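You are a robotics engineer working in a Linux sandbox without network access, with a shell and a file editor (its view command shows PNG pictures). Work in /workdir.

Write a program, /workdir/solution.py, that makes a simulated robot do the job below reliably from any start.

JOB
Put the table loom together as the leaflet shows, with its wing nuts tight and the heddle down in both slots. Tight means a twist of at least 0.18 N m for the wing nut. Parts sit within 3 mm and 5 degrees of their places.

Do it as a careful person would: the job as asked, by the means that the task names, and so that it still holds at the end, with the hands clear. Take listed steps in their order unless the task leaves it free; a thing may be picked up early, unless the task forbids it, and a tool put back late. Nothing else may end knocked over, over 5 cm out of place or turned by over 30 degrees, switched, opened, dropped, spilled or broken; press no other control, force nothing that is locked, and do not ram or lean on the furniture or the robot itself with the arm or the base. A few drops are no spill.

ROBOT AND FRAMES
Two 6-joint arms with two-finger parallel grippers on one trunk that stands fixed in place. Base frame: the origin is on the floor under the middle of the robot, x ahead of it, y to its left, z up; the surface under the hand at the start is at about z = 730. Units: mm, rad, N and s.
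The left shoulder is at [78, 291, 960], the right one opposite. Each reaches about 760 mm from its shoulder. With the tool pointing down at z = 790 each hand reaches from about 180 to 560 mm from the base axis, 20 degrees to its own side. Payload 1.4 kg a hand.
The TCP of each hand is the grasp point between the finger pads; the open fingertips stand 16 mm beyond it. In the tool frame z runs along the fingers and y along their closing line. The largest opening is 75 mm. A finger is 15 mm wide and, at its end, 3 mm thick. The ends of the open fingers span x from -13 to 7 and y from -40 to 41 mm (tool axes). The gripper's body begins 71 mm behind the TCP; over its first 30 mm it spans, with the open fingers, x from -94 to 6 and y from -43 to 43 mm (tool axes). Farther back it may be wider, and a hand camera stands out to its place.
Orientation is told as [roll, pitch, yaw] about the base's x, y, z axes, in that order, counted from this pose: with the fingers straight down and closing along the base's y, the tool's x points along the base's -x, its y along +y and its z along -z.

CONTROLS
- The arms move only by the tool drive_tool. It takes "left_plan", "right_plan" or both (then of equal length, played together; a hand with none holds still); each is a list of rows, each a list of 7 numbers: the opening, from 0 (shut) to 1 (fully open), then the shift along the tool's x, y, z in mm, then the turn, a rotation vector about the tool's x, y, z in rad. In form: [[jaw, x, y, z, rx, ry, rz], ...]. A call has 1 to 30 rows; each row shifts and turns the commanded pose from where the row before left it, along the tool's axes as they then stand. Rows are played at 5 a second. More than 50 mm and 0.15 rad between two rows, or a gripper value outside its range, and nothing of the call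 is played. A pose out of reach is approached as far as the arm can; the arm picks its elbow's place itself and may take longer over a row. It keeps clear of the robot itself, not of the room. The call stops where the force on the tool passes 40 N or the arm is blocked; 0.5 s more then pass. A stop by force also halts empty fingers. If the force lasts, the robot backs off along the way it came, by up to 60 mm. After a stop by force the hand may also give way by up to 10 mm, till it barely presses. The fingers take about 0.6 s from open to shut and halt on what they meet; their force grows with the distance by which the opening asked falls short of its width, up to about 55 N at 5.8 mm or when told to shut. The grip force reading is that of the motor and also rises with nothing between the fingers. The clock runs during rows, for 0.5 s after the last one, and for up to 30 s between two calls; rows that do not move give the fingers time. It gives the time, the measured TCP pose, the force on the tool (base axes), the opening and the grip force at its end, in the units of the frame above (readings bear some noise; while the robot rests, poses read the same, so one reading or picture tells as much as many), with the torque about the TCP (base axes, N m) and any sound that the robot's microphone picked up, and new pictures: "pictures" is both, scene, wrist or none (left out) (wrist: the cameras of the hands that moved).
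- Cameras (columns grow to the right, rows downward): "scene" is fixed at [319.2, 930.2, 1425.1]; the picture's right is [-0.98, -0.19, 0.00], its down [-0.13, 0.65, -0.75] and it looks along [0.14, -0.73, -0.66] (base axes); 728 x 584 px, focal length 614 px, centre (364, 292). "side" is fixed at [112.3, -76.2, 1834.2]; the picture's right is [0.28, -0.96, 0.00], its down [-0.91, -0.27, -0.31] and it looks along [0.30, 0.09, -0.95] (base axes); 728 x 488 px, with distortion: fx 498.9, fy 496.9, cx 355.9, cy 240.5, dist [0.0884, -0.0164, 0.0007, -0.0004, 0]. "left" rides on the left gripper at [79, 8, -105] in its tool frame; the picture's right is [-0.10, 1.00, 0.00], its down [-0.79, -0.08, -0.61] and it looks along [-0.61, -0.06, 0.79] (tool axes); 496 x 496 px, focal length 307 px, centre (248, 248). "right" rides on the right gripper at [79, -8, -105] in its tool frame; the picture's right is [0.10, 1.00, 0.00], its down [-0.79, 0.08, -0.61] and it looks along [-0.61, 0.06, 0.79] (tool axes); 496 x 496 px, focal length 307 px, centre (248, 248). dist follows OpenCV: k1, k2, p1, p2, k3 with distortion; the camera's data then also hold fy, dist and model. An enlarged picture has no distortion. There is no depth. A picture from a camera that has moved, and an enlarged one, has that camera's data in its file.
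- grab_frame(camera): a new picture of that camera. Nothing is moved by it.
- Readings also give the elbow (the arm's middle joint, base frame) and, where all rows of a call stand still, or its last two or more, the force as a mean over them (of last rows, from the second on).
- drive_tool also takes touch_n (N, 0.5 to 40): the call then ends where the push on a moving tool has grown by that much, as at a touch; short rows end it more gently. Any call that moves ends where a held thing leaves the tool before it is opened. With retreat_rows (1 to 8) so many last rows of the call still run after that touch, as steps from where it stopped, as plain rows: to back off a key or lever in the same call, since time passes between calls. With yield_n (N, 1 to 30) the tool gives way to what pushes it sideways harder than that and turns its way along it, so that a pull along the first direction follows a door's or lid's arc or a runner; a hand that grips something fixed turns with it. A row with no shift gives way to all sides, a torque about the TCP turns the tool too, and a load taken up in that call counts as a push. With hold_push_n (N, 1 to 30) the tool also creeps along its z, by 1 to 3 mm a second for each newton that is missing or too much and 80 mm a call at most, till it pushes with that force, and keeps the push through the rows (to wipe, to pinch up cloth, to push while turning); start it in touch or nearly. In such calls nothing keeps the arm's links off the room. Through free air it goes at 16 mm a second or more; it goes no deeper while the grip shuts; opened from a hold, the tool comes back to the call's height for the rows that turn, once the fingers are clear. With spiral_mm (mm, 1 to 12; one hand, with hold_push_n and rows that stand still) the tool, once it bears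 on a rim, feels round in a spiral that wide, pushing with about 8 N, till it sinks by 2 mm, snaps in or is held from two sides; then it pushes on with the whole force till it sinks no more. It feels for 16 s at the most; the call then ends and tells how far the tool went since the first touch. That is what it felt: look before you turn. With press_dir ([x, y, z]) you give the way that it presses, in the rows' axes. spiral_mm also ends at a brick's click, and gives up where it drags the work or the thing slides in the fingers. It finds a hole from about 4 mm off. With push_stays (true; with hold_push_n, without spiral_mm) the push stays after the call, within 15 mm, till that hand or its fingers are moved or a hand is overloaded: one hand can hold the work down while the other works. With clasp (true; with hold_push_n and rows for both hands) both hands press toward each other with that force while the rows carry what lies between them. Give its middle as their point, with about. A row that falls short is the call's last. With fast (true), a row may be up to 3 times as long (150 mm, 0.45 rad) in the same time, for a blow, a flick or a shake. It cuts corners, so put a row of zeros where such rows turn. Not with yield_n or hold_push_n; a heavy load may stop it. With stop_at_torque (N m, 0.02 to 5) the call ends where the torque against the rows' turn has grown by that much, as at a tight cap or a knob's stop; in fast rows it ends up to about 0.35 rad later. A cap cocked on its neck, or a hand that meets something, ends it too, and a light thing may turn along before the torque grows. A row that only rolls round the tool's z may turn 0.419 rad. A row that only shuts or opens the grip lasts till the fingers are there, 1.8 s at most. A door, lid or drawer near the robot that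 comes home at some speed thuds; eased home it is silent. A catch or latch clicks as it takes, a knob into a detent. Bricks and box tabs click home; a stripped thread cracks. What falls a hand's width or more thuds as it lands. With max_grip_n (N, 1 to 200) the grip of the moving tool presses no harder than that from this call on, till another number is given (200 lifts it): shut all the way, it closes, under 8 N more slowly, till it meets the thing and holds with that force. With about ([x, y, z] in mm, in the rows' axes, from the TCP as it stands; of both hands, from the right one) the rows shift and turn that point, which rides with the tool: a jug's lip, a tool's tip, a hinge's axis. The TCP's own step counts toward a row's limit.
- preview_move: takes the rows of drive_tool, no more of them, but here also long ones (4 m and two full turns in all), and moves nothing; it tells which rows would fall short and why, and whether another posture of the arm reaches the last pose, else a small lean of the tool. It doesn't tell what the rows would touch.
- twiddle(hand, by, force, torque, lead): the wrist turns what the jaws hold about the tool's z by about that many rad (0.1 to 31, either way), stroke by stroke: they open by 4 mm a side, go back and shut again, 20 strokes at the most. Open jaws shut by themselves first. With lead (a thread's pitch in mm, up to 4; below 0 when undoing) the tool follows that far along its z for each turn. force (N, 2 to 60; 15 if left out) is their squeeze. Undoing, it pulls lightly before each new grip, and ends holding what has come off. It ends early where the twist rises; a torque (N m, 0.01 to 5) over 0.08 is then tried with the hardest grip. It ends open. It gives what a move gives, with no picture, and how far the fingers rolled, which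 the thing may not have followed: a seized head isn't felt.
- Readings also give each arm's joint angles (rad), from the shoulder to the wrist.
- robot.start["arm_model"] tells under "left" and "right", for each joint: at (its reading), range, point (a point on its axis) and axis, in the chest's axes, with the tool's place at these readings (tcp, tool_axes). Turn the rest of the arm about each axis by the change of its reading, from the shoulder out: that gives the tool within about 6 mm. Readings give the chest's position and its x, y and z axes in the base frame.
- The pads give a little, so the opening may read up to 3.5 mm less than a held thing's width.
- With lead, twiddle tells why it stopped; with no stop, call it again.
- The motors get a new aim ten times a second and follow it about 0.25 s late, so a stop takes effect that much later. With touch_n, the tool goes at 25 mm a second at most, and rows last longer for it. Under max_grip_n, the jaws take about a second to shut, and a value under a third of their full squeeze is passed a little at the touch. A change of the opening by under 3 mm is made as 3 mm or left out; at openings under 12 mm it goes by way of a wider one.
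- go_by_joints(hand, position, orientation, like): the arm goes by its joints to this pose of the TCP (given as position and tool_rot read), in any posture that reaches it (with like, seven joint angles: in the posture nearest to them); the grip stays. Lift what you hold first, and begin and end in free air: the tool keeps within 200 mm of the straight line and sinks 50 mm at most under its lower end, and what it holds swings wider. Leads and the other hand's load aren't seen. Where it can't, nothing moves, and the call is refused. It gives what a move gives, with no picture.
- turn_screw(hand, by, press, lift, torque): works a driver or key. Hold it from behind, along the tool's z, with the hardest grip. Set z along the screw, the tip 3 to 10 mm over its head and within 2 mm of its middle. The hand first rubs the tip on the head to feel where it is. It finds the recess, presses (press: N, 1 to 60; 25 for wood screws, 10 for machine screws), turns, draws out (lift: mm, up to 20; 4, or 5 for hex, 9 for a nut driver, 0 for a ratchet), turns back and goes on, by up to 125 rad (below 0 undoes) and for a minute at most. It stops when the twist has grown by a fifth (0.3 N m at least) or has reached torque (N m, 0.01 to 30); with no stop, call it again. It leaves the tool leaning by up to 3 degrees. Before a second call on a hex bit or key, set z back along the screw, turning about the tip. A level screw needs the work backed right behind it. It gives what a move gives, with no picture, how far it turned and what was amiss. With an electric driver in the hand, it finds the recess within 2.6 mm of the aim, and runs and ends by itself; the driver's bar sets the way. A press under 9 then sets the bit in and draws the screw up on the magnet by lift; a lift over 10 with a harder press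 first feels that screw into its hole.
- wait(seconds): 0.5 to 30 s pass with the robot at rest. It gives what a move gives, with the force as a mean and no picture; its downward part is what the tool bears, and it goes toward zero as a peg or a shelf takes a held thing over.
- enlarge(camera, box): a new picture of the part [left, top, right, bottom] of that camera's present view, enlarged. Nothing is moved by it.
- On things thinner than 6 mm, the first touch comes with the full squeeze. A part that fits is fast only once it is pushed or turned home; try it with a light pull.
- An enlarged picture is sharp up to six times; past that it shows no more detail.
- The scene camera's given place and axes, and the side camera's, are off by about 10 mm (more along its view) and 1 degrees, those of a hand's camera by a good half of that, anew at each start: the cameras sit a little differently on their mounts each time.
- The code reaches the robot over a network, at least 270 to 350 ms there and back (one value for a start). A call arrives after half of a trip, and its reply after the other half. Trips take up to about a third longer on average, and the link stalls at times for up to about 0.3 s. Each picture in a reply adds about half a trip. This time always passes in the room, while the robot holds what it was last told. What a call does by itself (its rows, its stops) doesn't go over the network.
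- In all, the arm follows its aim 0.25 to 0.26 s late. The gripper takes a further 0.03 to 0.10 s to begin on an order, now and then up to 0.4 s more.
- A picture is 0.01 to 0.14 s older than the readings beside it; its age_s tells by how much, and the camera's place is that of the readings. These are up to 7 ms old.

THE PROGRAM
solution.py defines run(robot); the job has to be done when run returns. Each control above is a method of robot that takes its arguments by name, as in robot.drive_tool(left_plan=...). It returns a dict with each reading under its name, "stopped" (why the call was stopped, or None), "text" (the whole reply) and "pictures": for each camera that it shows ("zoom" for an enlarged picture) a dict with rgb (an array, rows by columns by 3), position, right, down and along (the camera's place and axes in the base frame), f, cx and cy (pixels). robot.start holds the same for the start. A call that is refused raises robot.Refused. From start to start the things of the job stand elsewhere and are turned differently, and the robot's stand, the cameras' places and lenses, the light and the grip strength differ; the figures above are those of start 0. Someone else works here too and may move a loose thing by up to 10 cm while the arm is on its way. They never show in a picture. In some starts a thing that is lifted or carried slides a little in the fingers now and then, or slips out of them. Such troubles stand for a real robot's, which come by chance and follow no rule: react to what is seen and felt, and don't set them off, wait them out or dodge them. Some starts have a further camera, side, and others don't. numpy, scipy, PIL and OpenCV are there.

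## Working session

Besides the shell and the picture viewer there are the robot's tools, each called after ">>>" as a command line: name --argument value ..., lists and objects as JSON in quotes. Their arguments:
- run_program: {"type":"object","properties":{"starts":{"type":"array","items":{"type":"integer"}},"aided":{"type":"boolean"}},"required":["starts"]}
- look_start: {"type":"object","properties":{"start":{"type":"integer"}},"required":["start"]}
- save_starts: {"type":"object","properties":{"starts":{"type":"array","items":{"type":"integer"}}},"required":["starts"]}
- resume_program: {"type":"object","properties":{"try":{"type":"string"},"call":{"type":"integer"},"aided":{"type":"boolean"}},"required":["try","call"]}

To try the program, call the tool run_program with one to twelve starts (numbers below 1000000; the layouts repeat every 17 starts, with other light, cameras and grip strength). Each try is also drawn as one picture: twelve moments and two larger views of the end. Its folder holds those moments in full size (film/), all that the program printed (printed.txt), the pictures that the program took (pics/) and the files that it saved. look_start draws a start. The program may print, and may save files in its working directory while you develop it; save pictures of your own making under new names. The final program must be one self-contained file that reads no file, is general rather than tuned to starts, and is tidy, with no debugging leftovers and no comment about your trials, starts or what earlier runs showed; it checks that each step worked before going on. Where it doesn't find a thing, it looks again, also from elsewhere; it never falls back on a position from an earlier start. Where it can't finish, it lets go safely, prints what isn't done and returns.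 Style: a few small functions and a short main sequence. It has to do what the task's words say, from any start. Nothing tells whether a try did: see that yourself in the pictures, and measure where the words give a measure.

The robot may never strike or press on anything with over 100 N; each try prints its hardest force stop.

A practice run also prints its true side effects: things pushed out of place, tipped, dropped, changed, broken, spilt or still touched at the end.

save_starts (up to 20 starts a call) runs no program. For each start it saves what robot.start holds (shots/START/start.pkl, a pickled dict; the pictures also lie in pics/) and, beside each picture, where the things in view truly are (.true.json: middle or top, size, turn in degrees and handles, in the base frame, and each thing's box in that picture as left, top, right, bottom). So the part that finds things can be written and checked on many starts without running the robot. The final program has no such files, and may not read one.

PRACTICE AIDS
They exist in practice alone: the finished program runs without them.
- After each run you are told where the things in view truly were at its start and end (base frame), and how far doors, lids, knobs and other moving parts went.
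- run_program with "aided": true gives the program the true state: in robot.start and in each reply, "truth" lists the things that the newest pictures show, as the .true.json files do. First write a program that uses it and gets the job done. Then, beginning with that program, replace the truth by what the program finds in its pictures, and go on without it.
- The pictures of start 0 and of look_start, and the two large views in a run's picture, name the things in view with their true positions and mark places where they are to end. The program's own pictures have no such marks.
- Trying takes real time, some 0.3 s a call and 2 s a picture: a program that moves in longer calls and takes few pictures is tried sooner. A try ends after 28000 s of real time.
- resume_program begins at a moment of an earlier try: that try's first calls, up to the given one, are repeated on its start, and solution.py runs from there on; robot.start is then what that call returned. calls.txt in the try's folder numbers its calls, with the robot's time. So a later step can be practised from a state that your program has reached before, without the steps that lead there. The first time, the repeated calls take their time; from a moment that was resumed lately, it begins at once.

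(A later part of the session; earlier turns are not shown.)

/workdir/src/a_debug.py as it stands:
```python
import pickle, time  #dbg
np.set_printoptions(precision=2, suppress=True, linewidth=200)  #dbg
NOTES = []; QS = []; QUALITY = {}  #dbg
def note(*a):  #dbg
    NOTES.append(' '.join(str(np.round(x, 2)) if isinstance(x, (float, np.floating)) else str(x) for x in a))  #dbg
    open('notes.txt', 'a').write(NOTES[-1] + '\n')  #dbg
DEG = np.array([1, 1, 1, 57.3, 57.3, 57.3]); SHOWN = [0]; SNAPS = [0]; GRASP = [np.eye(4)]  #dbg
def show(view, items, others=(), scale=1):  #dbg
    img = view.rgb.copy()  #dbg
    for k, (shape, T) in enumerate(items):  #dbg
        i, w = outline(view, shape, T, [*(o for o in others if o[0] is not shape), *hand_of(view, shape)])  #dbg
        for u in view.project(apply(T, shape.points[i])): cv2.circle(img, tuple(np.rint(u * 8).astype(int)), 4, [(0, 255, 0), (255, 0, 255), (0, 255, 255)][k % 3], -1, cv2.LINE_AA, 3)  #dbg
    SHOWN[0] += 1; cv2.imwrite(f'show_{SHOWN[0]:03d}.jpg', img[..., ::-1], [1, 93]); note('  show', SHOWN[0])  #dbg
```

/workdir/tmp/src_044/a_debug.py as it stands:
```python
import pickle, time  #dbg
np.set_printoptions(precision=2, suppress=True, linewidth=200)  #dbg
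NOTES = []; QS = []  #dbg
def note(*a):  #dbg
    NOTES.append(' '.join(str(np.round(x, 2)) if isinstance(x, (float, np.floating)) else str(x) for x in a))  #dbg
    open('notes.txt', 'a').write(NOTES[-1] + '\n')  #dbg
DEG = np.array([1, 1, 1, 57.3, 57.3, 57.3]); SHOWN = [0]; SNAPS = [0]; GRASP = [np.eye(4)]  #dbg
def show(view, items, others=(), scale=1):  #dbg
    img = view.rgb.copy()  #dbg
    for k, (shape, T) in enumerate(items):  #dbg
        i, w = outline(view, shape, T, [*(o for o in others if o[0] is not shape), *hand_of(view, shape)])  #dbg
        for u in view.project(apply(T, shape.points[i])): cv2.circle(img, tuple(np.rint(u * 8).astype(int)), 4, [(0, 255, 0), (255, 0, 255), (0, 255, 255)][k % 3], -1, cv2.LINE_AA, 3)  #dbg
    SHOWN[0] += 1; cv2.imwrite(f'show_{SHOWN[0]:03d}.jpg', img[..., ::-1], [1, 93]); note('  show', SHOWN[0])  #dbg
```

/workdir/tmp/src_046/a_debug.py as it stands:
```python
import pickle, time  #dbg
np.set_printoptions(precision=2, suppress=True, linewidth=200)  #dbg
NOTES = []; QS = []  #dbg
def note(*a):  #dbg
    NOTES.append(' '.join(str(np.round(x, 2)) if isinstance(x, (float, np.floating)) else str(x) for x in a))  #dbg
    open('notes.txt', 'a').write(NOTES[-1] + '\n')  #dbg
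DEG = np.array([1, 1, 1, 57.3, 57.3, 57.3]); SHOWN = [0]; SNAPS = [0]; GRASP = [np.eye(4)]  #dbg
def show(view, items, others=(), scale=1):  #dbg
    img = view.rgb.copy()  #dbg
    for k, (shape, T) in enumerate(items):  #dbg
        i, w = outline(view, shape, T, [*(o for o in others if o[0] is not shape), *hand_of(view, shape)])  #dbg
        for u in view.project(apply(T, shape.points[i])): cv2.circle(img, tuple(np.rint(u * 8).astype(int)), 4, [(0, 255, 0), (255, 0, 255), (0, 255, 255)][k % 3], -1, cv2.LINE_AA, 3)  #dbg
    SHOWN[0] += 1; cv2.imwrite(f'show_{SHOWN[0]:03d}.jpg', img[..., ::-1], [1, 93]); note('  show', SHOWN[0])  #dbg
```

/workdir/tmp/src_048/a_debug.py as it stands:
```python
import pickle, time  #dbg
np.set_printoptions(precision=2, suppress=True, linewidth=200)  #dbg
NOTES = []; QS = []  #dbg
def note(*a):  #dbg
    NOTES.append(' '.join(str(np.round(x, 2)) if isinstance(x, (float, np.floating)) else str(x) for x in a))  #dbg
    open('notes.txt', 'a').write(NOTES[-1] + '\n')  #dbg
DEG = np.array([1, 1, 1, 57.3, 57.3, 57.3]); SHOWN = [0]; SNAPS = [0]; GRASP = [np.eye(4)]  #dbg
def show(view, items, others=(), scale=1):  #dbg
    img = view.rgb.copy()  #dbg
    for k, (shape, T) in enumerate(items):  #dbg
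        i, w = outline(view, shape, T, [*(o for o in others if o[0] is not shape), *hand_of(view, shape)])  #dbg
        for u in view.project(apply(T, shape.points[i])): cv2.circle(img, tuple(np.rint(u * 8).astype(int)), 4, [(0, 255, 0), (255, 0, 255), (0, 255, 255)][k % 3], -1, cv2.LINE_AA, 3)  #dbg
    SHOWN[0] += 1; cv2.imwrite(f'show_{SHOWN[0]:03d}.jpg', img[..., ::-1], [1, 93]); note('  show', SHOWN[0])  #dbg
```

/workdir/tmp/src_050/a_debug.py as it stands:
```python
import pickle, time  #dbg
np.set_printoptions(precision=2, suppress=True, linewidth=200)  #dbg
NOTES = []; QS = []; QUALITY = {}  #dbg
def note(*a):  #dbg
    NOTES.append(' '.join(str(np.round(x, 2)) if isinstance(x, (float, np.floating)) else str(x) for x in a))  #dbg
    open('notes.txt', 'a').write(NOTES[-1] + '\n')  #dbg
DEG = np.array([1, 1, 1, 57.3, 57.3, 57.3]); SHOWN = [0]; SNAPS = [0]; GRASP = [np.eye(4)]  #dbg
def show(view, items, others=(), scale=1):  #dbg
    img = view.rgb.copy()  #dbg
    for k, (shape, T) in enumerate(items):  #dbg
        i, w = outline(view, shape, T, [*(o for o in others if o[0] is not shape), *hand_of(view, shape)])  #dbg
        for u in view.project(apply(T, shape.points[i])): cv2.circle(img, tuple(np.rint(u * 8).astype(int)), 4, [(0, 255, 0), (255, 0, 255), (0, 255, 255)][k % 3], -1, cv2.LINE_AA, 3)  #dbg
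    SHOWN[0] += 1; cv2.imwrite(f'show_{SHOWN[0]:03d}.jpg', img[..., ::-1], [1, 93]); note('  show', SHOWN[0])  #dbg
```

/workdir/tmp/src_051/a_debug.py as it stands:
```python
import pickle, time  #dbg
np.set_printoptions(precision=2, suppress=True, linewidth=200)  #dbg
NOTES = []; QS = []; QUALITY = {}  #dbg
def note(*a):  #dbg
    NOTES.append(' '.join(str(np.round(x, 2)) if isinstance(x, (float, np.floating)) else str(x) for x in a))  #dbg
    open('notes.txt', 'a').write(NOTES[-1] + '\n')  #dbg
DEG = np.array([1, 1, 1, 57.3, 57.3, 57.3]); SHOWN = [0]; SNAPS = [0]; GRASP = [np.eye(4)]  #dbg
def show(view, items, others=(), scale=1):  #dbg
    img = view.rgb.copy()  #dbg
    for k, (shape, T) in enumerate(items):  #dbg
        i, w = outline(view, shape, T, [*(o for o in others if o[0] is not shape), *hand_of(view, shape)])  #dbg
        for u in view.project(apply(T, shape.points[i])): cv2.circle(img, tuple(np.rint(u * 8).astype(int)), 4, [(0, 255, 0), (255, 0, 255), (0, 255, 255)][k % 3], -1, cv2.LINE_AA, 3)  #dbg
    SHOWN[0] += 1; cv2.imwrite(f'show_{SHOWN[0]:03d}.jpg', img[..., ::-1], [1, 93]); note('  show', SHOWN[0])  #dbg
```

```bash
cd /workdir && cat > final.sh <<'EOF'
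#!/bin/bash
# final.sh : the clean program
cd /workdir
for f in src/[a-y]_*.py; do [ $f = src/a_debug.py ] || grep -v '#dbg$' $f; done > solution.py
EOF
chmod +x final.sh && ./final.sh && python dev/lint.py; wc solution.py; sed -n 1,420p solution.py
```

```text
unused local angles in lathe
unused local c in __init__
unused local o in __init__
unused local T in joined
unused local part in hand_shape
unused local s in hand_shape
unused local total in share
unused local local in linearise
unused local centre in levers
unused local T in residual
unused local side in survey
unused local ahead in survey
unused local aside in survey
unused local spread in refind_bed
unused local span in refind_bed
unused local quality in see_held
unused local rise in swing
unused top set()
 1930 12779 93686 solution.py
"""Puts the table loom together.

Both hand cameras find the parts by colour and measure them by fitting their outlines.
Views of the bed calibrate the arms. Each part is then picked, lined up by sight, put
in its place and checked. Units: mm, rad, N. A pose is a 4 x 4 matrix in the base frame.
"""
from contextlib import suppress
from functools import cache
from itertools import islice, product

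import cv2
import numpy as np
from scipy.optimize import least_squares, linear_sum_assignment
from scipy.spatial import ConvexHull
from scipy.spatial.distance import cdist
from scipy.spatial.transform import Rotation

TABLE = 730.0
PI = np.pi
DOWN = np.diag([-1.0, 1.0, -1.0])


class Trouble(Exception):
    """A step did not work out."""


class Misplan(Trouble):
    """A part does not lie as its plan had it."""


# ---------------------------------------------------------------- poses

def rot(v):
    return cv2.Rodrigues(np.asarray(v, float))[0]


def rotvec(T):
    return Rotation.from_matrix(T[:3, :3]).as_rotvec()


def frame(p=(0, 0, 0), R=np.eye(3)):
    T = np.eye(4)
    T[:3, :3], T[:3, 3] = R, p
    return T


def shift(x=0.0, y=0.0, z=0.0, yaw=0.0):
    return frame((x, y, z), rot((0, 0, yaw)))


def inv(T):
    return frame(-T[:3, :3].T @ T[:3, 3], T[:3, :3].T)


def apply(T, p):
    return np.asarray(p, float) @ T[:3, :3].T + T[:3, 3]


def twist(d):
    return frame(d[:3], rot(d[3:]))


def untwist(T):
    return np.r_[T[:3, 3], rotvec(T)]


def wrap(angle, period=2 * PI):
    return (angle + period / 2) % period - period / 2


def yaw_of(T):
    return np.arctan2(T[1, 0], T[0, 0])


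def norm(v):
    return np.linalg.norm(v, axis=-1)


def tool_pose(p, yaw, tilt=0.0):
    """Fingers down, the camera looking toward yaw; tilt swings the fingers that way too."""
    return frame(p, rot((0, 0, yaw)) @ rot((0, -tilt, 0)) @ DOWN)


def camera_pose(picture):
    axes = np.array([picture["right"], picture["down"], picture["along"]]).T
    return frame(picture["position"], Rotation.from_matrix(axes).as_matrix())


def between(A, B, t):
    return frame(A[:3, 3] + t * (B[:3, 3] - A[:3, 3]), A[:3, :3] @ rot(t * rotvec(inv(A) @ B)))


# ---------------------------------------------------------------- shapes

def box(x, y, z):
    return np.array(list(product(x, y, z)), float)


def prism(outline, axis, span):
    return np.array([np.insert(np.array(p, float), axis, s) for p in outline for s in span])


def lathe(profile, at=(0, 0), sides=16):
    angles = np.arange(sides) * 2 * PI / sides
    return np.array([(at[0] + r * np.cos(a), at[1] + r * np.sin(a), z) for r, z in profile for a in angles])


def slab(x, y, z, radius):
    """A box about the z axis whose upper and lower edges are rounded."""
    insets = radius * (1 - np.cos(np.arange(4) * PI / 6))
    return np.vstack([box((a - x, x - a), (a - y, y - a), (z[0] + b, z[1] - b)) for a, b in zip(insets, insets[::-1])])


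def peg(at, top, radius=2.95):
    return lathe([(radius, 2), (radius, top - 2.5), (0.65 * radius, top)], at, 12)


def solid_edges(corners, step):
    """Face planes of a convex solid and points on its edges: place, direction, two normals, weight."""
    hull, rows = ConvexHull(corners), []
    normals = hull.equations[:, :3]
    for i, (triangle, neighbours) in enumerate(zip(hull.simplices, hull.neighbors)):
        for k, j in enumerate(neighbours):
            if j > i and normals[i] @ normals[j] < 0.9999:
                a, b = corners[np.delete(triangle, k)]
                length = norm(b - a)
                count = max(1, round(length / step))
                rows += [np.r_[a + (b - a) * (t + 0.5) / count, (b - a) / length, normals[i], normals[j],
                               min(1, length / step)] for t in range(count)]
    return np.unique(hull.equations.round(4), axis=0), np.array(rows)


class Shape:
    """A union of convex solids. Holes add a rim to look for; plain solids only hide and collide."""

    def __init__(self, solids, holes=(), plain=(), step=3.0):
        self.solids, self.makeup = [*solids, *plain], (solids, holes, plain)
        self.planes, edges = zip(*(solid_edges(s, step) for s in self.solids))
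        self.skin = np.vstack([e[:, :3] for e in edges])
        self.radius = norm(self.skin).max()
        rows = [self.uncovered(e, k) for k, e in enumerate(edges[:len(solids)])]
        angles = np.arange(16) * PI / 8
        c, s, o = np.cos(angles), np.sin(angles), np.zeros(16)
        rows += [np.c_[x + r * c, y + r * s, z + o, -s, c, o, o, o, o + 1, o, o, o - 1, o + 1] for x, y, z, r in holes]
        self.points, self.along, self.left, self.right, weight = np.split(np.vstack(rows), [3, 6, 9, 12], axis=1)
        self.weight, self.sharp = weight[:, 0], (self.left * self.right).sum(1) < 0.8

    def uncovered(self, e, own):
        for P in self.planes[:own] + self.planes[own + 1:]:
            depth = e[:, :3] @ P[:, :3].T + P[:, 3]
            parallel = np.maximum(e[:, 6:9] @ P[:, :3].T, e[:, 9:12] @ P[:, :3].T) > 0.9
            flush = ((np.abs(depth) < 0.02) & parallel).any(1)
            e = e[depth.max(1) > np.where(flush, 0.02, -0.02)]
        return e

    def hides(self, eye, points, margin=0.0):
        ray = points - eye
        hit, end = np.zeros(len(points), bool), 1 - 1 / norm(ray)
        for P in self.planes:
            rate = ray @ P[:, :3].T
            t = (margin - P[:, :3] @ eye - P[:, 3]) / np.where(np.abs(rate) < 1e-9, 1e-9, rate)
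            enter, leave = np.where(rate < 0, t, 0).max(1), np.where(rate >= 0, t, np.inf).min(1)
            hit |= enter < np.minimum(leave - 1e-3, end)
        return hit

    def distance(self, points, far=30.0):
        """Least distance of the points from this shape, at most far; negative inside."""
        best = far
        for corners, P in zip(self.solids, self.planes):
            near = points[((points > corners.min(0) - best) & (points < corners.max(0) + best)).all(1)]
            if len(near):
                best = min(best, (near @ P[:, :3].T + P[:, 3]).max(1).min())
        return best


def joined(items):
    """One shape made of several, each at its pose."""
    solids, holes, plain = [], [], []
    for shape, T in items:
        solids += [apply(T, s) for s in shape.makeup[0]]
        holes += [(*apply(T, h[:3]), h[3]) for h in shape.makeup[1]]
        plain += [apply(T, s) for s in shape.makeup[2]]
    return Shape(solids, holes, plain, step=4)


def clearance(a, A, b, B):
    D = inv(A) @ B
    if norm(D[:3, 3]) > a.radius + b.radius + 30:
        return 30.0
    return min(a.distance(apply(D, b.skin)), b.distance(apply(inv(D), a.skin)))


SIDES = (-1, 1)
STAND = 8.0
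BOLTS = [(105 * a, 85 * b) for a in SIDES for b in SIDES]
WINGS = [prism([(5 * a, 0.9), (11.9 * a, 3.2), (16.5 * a, 11.1), (15.4 * a, 18), (10.6 * a, 18), (5.5 * a, 9.5)],
               1, (-1.66, 1.66)) for a in SIDES]
SHAPES = {
    "bed": Shape([slab(129.85, 109.75, (1.3, 20), 2.7), *(peg(at, 79.5) for at in BOLTS),
                  *(peg((66 * a, -39), 33.5, 2.2) for a in SIDES), prism([(0, -109), (8, -97), (-8, -97)], 2, (19, 20.1))],
                 [(*at, z, 3) for at in BOLTS for z in (20.2, 65.75)], step=4),
    "bed top": Shape([box((-129.2, 129.2), (-109.2, 109.2), (18.5, 19))], step=4),
    "shuttle": Shape([box((-62.3, 62.3), (-13, 13), (0, 16)), box((-37, 37), (-14, 14), (0, 17)),
                      *(prism([(58 * a, 3.6 * b), (58 * a, 13 * b), (66 * a, 13 * b), (77.5 * a, 9.2 * b), (77.5 * a, 5 * b)],
                              2, (0, 16)) for a in SIDES for b in SIDES)], step=2.5),
    "riser": Shape([lathe([(11.5, 0), (12, 0.5), (12, 13.5), (11.5, 14)], sides=32)], [(0, 0, 13.8, 3.7)], step=2),
    "rail": Shape([box((-99.8, 99.8), (-11.9, 11.9), (0, 17.8)), *(peg((16 * a, 0), 32) for a in SIDES)],
                  [(85 * a, 0, 17.8, 3.55) for a in SIDES]),
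    "beam": Shape([box((-120, 120), (-13, 13), (0, 16))], [(105 * a, 0, 16, 3.55) for a in SIDES],
                  [box((-66, 66), (-2.8, 2.8), (15, 22.5))]),
    "nut": Shape([lathe([(7.5, 0), (6.6, 9.8)], sides=24), *WINGS], [(0, 0, 9.8, 3.3)], step=1.2),
    "wing": Shape(WINGS[:1], step=1.2),
    "block": Shape([box((-25, 25), (-11, 11), (0, 28)),
                    *(prism([(4.6 * a, 27), (25 * a, 27), (25 * a, 28), (20 * a, 42), (7 * a, 42), (4.6 * a, 39)],
                            1, (-11, 11)) for a in SIDES)], step=2),
    "heddle": Shape([box((-115.7, 115.7), (-3.8, 3.8), (51.3, 68)), box((-84, 84), (-3.8, 3.8), (0.7, 10)),
                     *(box((83.1 * a, 90.8 * a), (-3.8, 3.8), (0.7, 52)) for a in SIDES)],
                    plain=[box((-84, 84), (-1, 1), (1, 52))]),
    "stand": Shape([slab(79.5, 24.5, (0, 8), 3)], plain=[box((-70, 70), (-17, 17), (7, 26))]),
}
SHAPES["loom"] = SHAPES["bed top"]
SHAPES["heddle on stand"] = joined([(SHAPES["heddle"], np.eye(4)), (SHAPES["stand"], shift(z=-STAND))])
FALLS = {  # a part on its side: its roll and turn, its middle's height when upright, and the roll from which it drops back
    "fallen shuttle": (PI / 2, 0, 8.5, 0.7), "fallen rail": (PI / 2, 0, 8.9, 0.62), "fallen beam": (PI / 2, 0, 8, 0.7),
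    "fallen riser": (PI / 2, PI / 2, 7, 0.7), "fallen block": (PI / 2, PI / 2, 16, 0.3),
    "fallen nut": (1.66, PI / 2, 12.5, 0.5), "upset nut": (2.11, PI / 2, 12.5, 0.5),
}
KIND = {form: form.split()[1] for form in FALLS}


def rolled(form, roll=None):
    """The pose of a part that is rolled about its x axis, as it touches the ground; by default into that form."""
    side, turn, middle, _ = FALLS[form]
    T = shift(yaw=turn) @ frame(R=rot((side if roll is None else roll, 0, 0))) @ shift(z=-middle)
    return shift(z=-apply(T, SHAPES[KIND[form]].skin)[:, 2].min()) @ T


SHAPES |= {form: Shape([apply(rolled(form), solid) for solid in SHAPES[kind].solids], step=min(3, SHAPES[kind].radius / 15))
           for form, kind in KIND.items()}


@cache
def hand_shape(gap, with_camera=False):
    """The gripper in its tool frame: two fingers, their racks and the body."""
    tip = [(5.8, 0, 14.7), (5.5, 2.9, 14.7), (-4.9, 0, 14.7), (-4.9, 2.9, 14.7), (-17.3, 0, 0.9)]
    waist = [(6.9, 0.4, -12.9), (6.4, 7.4, -12.9), (-27.8, 0.4, -12.9), (-23.8, 5.9, -12.9)]
    root = [(9.2, 1.5, -46.1), (7.3, 20.4, -46.1), (-53.8, 1.5, -46.1), (-45.8, 16.3, -46.1)]
    heel = [(10, 1.5, -58), (8, 23, -58), (-60, 1.5, -58), (-60, 23, -58)]
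    parts = [[np.array([(x, s * (gap / 2 + y), z) for x, y, z in part]) for s in SIDES]
             for part in (tip + waist, waist + root, root + heel)]
    wide = max(45, gap / 2 + 30)
    body = [box((-94, 8), (-wide, wide), (-101, -57)), box((-80, -8), (-36, 36), (-200, -100))]
    camera = [prism([(91, -101), (72, -116), (105, -119), (86, -134)], 1, (-22, 22)), box((-9, 85), (-14, 14), (-134, -118))]
    return Shape(parts[0] + parts[1], plain=parts[2] + body + camera * with_camera, step=2.5)


def hand_of(view, shape):
    hand = hand_shape(round(view.gap))
    return [] if shape is hand else [(hand, view.tool, 1.0)]


# ---------------------------------------------------------------- fitting outlines

COLOURS = {  # mean and spread of redness, yellowness and brightness
    "table": ((0, 0, -0.2), (0.02, 0.025, 0.25)),
    "black": ((-0.01, -0.025, -1.3), (0.025, 0.03, 0.27)),
    "floor": ((0.02, 0.18, -0.7), (0.025, 0.06, 0.3)),
    "pale": ((0.12, 0.23, -0.1), (0.03, 0.05, 0.28)),
    "wood": ((0.23, 0.36, -0.35), (0.035, 0.05, 0.28)),
    "red": ((0.44, 0.3, -0.55), (0.055, 0.07, 0.3)),
    "brown": ((0.23, 0.15, -1.05), (0.055, 0.055, 0.27)),
    "brass": ((0.21, 0.67, -0.5), (0.05, 0.16, 0.3)),
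    "teal": ((-0.45, -0.06, -0.65), (0.11, 0.04, 0.3)),
}


class View:
    """A picture from a hand camera, with the joint angles and finger gap it was taken at."""

    def __init__(self, arm, picture):
        self.arm, self.q, self.gap = arm, arm.q, arm.gap
        self.rgb, self.f = picture["rgb"], picture["f"]
        self.centre = np.array([picture["cx"], picture["cy"]]) - 0.5
        self.size = np.array(self.rgb.shape[1::-1])
        image = np.log(cv2.GaussianBlur(self.rgb.astype(np.float32), (0, 0), 0.9) + 150)
        image += 2 * (image - image.mean(2, keepdims=True))  # colour counts for more than shade
        gx, gy = (cv2.Sobel(image, cv2.CV_32F, dx, 1 - dx, scale=0.125) for dx in (1, 0))
        self.tensor = np.dstack([(gx * gx).mean(2), (gy * gy).mean(2), (gx * gy).mean(2)])
        self.shares = None
        self.update()

    def update(self):
        self.tool = self.arm.pose(self.q)
        self.pose = self.tool @ self.arm.mount()

    def project(self, points):
        c = apply(inv(self.pose), points)
        return c[..., :2] / np.maximum(c[..., 2:], 1e-3) * self.f + self.centre

    def ridges(self, blur):
        """The picture's edges as blurred lines: per pixel, cosine and sine of twice their normal's angle."""
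        xx, yy, xy = cv2.split(self.tensor)
        power, angle = cv2.cartToPolar(xx - yy, 2 * xy)
        step = np.dstack([np.cos(angle / 2), np.sin(angle / 2)])
        pixels = np.indices(power.shape, np.float32)[::-1].transpose(1, 2, 0)
        crest = power >= np.maximum(*(cv2.remap(power, pixels + s * step, None, cv2.INTER_LINEAR) for s in SIDES))
        lines = np.dstack([xx - yy, 2 * xy]) * (crest / (power + 0.013 ** 2))[..., None]
        return cv2.GaussianBlur(lines.astype(np.float32), (0, 0), blur) * blur * 2.5

    def tint(self):
        """Per pixel: redness, yellowness and brightness, as logarithms and against the table's white."""
        image = np.log(cv2.GaussianBlur(self.rgb.astype(np.float32), (0, 0), 0.8) + 10) - self.arm.white
        red, yellow, bright = image[..., 0] - image[..., 1], image[..., 1] - image[..., 2], image.max(2)
        red = np.where(self.rgb[..., 0] > 245, np.maximum(red, np.minimum(0.55 * yellow, 0.15)), red)  # overexposed
        return np.dstack([red, yellow, bright - np.percentile(bright, 90)]).astype(np.float32)

    def share(self, colours):
        """Per pixel: the chance that it has one of these colours."""
        if self.shares is None:
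            tint = self.tint()
            odds = {name: (1 + (((tint - np.float32(mean)) / np.float32(sd)) ** 2).sum(2) / 8) ** -6 / np.prod(sd)
                    for name, (mean, sd) in COLOURS.items()}
            total = sum(odds.values())
            self.shares = {name: np.uint8(255 * o / total) for name, o in odds.items()}
            self.shares["warm"] = np.uint8(255 * np.clip(tint[..., :2].sum(2) / 0.7, 0, 1))
            self.shares["edge"] = cv2.dilate(np.uint8(255 * (self.tensor[..., :2].sum(2) > 0.02 ** 2)), np.ones((5, 5)))
        return sum(self.shares[name] for name in colours.split()) / np.float32(255)

    def clear(self):
        """A coarse mask of the pixels that the gripper does not hide."""
        u = (np.stack(np.meshgrid(*[np.arange(64)] * 2), 2).reshape(-1, 2) + 0.5) * self.size / 64
        mount = self.arm.mount()
        far = apply(mount, np.c_[(u - self.centre) / self.f, np.ones(len(u))] * 300)
        hidden = hand_shape(round(self.gap)).hides(mount[:3, 3], far, 2.0)
        return cv2.resize(np.float32(~hidden).reshape(64, 64), self.size)


def outline(view, shape, T, others, rim_only=False):
    """Indices and weights of a shape's edge points that the view shows."""
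    eye = apply(inv(T), view.pose[:3, 3])
    a, b = (((eye - shape.points) * n).sum(1) > 0 for n in (shape.left, shape.right))
    u = view.project(apply(T, shape.points))
    shown = (a != b) | (a & shape.sharp & (not rim_only))
    i = np.flatnonzero(shown & (u > 3).all(1) & (u < view.size - 4).all(1))
    i = i[~shape.hides(eye, shape.points[i])]
    for other, X, margin in others:
        i = i[~other.hides(apply(inv(X), view.pose[:3, 3]), apply(inv(X) @ T, shape.points[i]), margin)]
    return i, (shape.weight * np.where(a != b, 1.0, 0.5))[i]


def linearise(view, shape, T, i, pivot):
    """Pixels and outward normals of edge points, and how they move with a twist about the pivot."""
    p = apply(T, shape.points[i])
    u = view.project(p)
    along = view.project(p + 0.1 * shape.along[i] @ T[:3, :3].T) - u
    out = view.project(p + 0.1 * (shape.left + shape.right)[i] @ T[:3, :3].T) - u
    n = along[:, ::-1] * (-1, 1) / (norm(along)[:, None] + 1e-12)
    n[(n * out).sum(1) < 0] *= -1
    local, steps = apply(inv(pivot), p), np.diag([1e-2] * 3 + [1e-4] * 3)
    return u, n, np.array([(view.project(apply(pivot @ twist(e), local)) - u) / e.sum() for e in steps])


def scan(image, u, n, s):
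    return cv2.remap(image, (u[:, None] + s[:, None] * n[:, None]).astype(np.float32), None,
                     cv2.INTER_CUBIC, borderMode=cv2.BORDER_REPLICATE)


def find_edges(view, u, n, reach):
    """Offset and strength of the best edge across each point."""
    s = np.arange(-int(2.5 * reach) - 2, int(2.5 * reach) + 3)
    xx, yy, xy = scan(view.tensor, u, n, s).transpose(2, 0, 1)
    power = xx * n[:, :1] ** 2 + yy * n[:, 1:] ** 2 + 2 * xy * n[:, :1] * n[:, 1:]
    g, across = np.sqrt(np.maximum([power, xx + yy - power], 0))
    a, b, c = g[:, :-2], g[:, 1:-1], g[:, 2:]
    offset = s[1:-1] + 0.5 * (a - c) / np.minimum(a - 2 * b + c, -1e-6)
    strength = np.maximum(b - across[:, 1:-1], 0) * ((b >= a) & (b > c))
    w = strength ** 2 / (strength ** 2 + 0.011 ** 2)
    best = np.arange(len(u)), (w * np.sqrt(strength) / (1 + (offset / reach) ** 2)).argmax(1)
    return np.where(w[best] > 0, offset[best], 0), w[best]


def find_border(share, u, n, reach):
    """Offset and strength of the place where a colour ends, going outward across each point."""
    width = max(2, int(reach / 3))
    s = np.arange(-int(2 * reach) - width, int(2 * reach) + width + 1)
    total = scan(share, u, n, s).cumsum(1)
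    fall = (2 * total[:, width:-width] - total[:, :-2 * width] - total[:, 2 * width:]) / width
    offset = s[width:-width] + 0.5
    best = (fall / (1 + (offset / (2 * reach)) ** 2)).argmax(1)
    return offset[best], np.clip(fall[np.arange(len(u)), best], 0, 1)


def fit(views, shape, start, spread, pivot=None, others=(), reaches=(4, 3, 2, 1.5, 1.2, 1), colour=None, guess=None):
    """Moves a shape onto its edges, or onto the border of its colour, in the views.

    spread says how far it may shift and turn about the pivot. Gives the pose, the share of
    the outline that was found, and the information matrix.
    """
    pivot, T = start if pivot is None else pivot, start if guess is None else guess
    for step, reach in enumerate(reaches):
        if step % 3 == 0:
            shown = [outline(v, shape, T, [*others, *hand_of(v, shape)], colour is not None) for v in views]
        H = np.diag(np.asarray(spread, float) ** -2)
        pull, found, total = -H @ untwist(inv(pivot) @ T @ inv(start) @ pivot), 0, 10
        for view, (i, weight) in zip(views, shown):
            if len(i):
                u, n, J = linearise(view, shape, T, i, pivot)
                J = (J * n).sum(2).T
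                offset, w = find_border(view.share(colour), u, n, reach) if colour else find_edges(view, u, n, reach)
                w = w * weight / (1 + (offset / reach) ** 2) ** 2
                H, pull = H + (J.T * w) @ J / reach ** 2, pull + (J.T * w) @ offset / reach ** 2
                found, total = found + w.sum(), total + weight.sum()
        T = pivot @ twist(np.linalg.solve(H, pull)) @ inv(pivot) @ T
    return T, found / total, H


def agreement(views, shape, T, moves, pivot, others, blur):
    """How much of a shape's outline lies on edges after each of these small twists about the pivot."""
    total = np.zeros(len(moves))
    for view in views:
```

```bash
cd /workdir && cat dev/mock.py; cat dev/lint.py; cat src/a_debug.py
```

```text
import os; os.environ.setdefault("PATCH","top - 8.3=>top - 20")
exec(open('/workdir/dev/h9.py').read()); exec(open('/workdir/dev/save.py').read())
import faulthandler; faulthandler.dump_traceback_later(int(os.environ.get("TL",500)),exit=True)
os.chdir('/workdir/tmp')
def save(*a): pass
def record(*a,**k): pass
def show(*a,**k): pass
def true_error(*a): pass
def note(*a):
    if a[0] in os.environ.get('V','').split(','): print(*a)
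IMG=np.random.RandomState(0).randint(100,110,(496,496,3)).astype(np.uint8)
class View0(View):
    def __init__(s,arm,p):
        s.arm,s.q,s.gap=arm,arm.q,arm.gap; s.rgb,s.f=IMG,307; s.centre=np.array([248,248.]); s.size=np.array([496,496]); s.n=0; s.update()
View=View0
def search(views,shape,start,*a,**k): return start,0.8,0.0
def fit(views,shape,start,spread,*a,**k):
    if shape is SHAPES['nut'] and spread[0]==0.4: return raised(start,-0.9),0.8,np.eye(6)
    return start,0.8,np.eye(6)
def match(kind,views,T,others=(),c=None): return T,0.8
class Mock:
    class Refused(Exception): pass
    n=0; rows=0
    def near(s,*a): return ''
    def all(s): return ""
    def setup(s,b): s.b=b; s.X={a.side:a.chain.fk(a.q) for a in b.arms}; s.q={a.side:a.q for a in b.arms}; s.gap={'left':75,'right':75}; s.tq=0; s.clock=0
    def reply(s):
        r=dict(stopped=None,text='',clock=s.clock)
        for k,X in s.X.items():
            X=s.b.arms[k=='right'].chain.fk(s.q[k])
            r[k+'_position']=X[:3,3]; r[k+'_tool_rot']=Rotation.from_matrix(X[:3,:3]@DOWN).as_euler('xyz'); r[k+'_finger_gap']=s.gap[k]; r[k+'_force']=[0,0,0]; r[k+'_wrist_torque']=[0,0,s.tq]
        return r
    def drive_tool(s,left_plan=None,right_plan=None,fast=False,**o):
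        s.n+=1; side='left' if left_plan else 'right'; rows=left_plan or right_plan; assert 1<=len(rows)<=30; s.rows+=len(rows)
        arm=s.b.arms[side=='right']
        for r in rows:
            assert all(type(v) is float for v in r) and 0<=r[0]<=1
            if norm(r[1:4])>50*(1+2*fast) or norm(r[4:])>0.15*(1+2*fast): print('ROW TOO LONG',norm(r[1:4]),norm(r[4:]),[f.function for f in pyinspect.stack()[1:7]])
            s.X[side]=s.X[side]@twist(np.array(r[1:])); q=arm.chain.ik(s.X[side]); s.q[side]=np.clip(s.q[side],q-0.9*Arm.FRICTION,q+0.9*Arm.FRICTION)
        q=arm.chain.ik(s.X[side])
        if arm.leeway(arm.pose(q))<-2: print('BODY',arm.leeway(arm.pose(q)),[f.function for f in pyinspect.stack()[1:7]])
        st=pyinspect.stack(0); fs=[f.function for f in st]; pl=next((f.frame.f_locals['plan'] for f in st if f.function=='pick'),s.b.carried)
        s.gap[side]=75*rows[-1][0] or (30 if 'wrench' in fs else 12.5 if pl is None else pl.grasp.settled.width)
        s.tq=s.tq+0.15 if 'wrench' in fs else 0
        return s.reply()
    def pic(s,side):
        C=s.b.arms[side=='right'].chain.fk(s.q[side])@s.b.arms[side=='right'].lens; s.n+=1
        return dict(position=C[:3,3],right=C[:3,0],down=C[:3,1],along=C[:3,2])
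    def grab_frame(s,camera): return dict(pictures={camera:s.pic(camera)})
    def enlarge(s,camera,box):
        assert 0<=box[0]<box[2]<=496 and 0<=box[1]<box[3]<=496,box
        return dict(pictures={'zoom':s.pic(camera)})
for n in sys.argv[1:]:
    t0=time.time(); m=Mock(); b=restore(m,n if n.endswith('pkl') else f'b{n}.pkl'); m.setup(b)
    for a in b.arms: a.read(m.reply()); a.anchor()
    try: assemble(b)
    except Trouble as t: print('TROUBLE',t); release(b)
    report(b); print(n,'calls',m.n,'rows',m.rows,round(time.time()-t0),'s',flush=True)
import ast,builtins,symtable,sys
src=open(sys.argv[1] if len(sys.argv)>1 else '/workdir/solution.py').read()
t=symtable.symtable(src,'s','exec')
top={s.get_name() for s in t.get_symbols() if s.is_assigned() or s.is_imported() or s.is_namespace()}
used=set()
def walk(t):
    for s in t.get_symbols():
        if s.is_global() and s.is_referenced():
            used.add(s.get_name())
            if s.get_name() not in top and not hasattr(builtins,s.get_name()): print('undefined',s.get_name(),'in',t.get_name())
        if t.get_type()=='function' and s.is_local() and not s.is_referenced() and not s.is_parameter() and s.get_name()!='_' and not any(s.get_name() in [x.get_name() for x in c.get_symbols()] for c in t.get_children()): print('unused local',s.get_name(),'in',t.get_name())
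    for c in t.get_children(): walk(c)
walk(t)
print('unused top',top-used-{'run'})
import pickle, time  #dbg
np.set_printoptions(precision=2, suppress=True, linewidth=200)  #dbg
NOTES = []; QS = []; QUALITY = {}  #dbg
def note(*a):  #dbg
    NOTES.append(' '.join(str(np.round(x, 2)) if isinstance(x, (float, np.floating)) else str(x) for x in a))  #dbg
    open('notes.txt', 'a').write(NOTES[-1] + '\n')  #dbg
DEG = np.array([1, 1, 1, 57.3, 57.3, 57.3]); SHOWN = [0]; SNAPS = [0]; GRASP = [np.eye(4)]  #dbg
def show(view, items, others=(), scale=1):  #dbg
    img = view.rgb.copy()  #dbg
    for k, (shape, T) in enumerate(items):  #dbg
        i, w = outline(view, shape, T, [*(o for o in others if o[0] is not shape), *hand_of(view, shape)])  #dbg
        for u in view.project(apply(T, shape.points[i])): cv2.circle(img, tuple(np.rint(u * 8).astype(int)), 4, [(0, 255, 0), (255, 0, 255), (0, 255, 255)][k % 3], -1, cv2.LINE_AA, 3)  #dbg
    SHOWN[0] += 1; cv2.imwrite(f'show_{SHOWN[0]:03d}.jpg', img[..., ::-1], [1, 93]); note('  show', SHOWN[0])  #dbg
```

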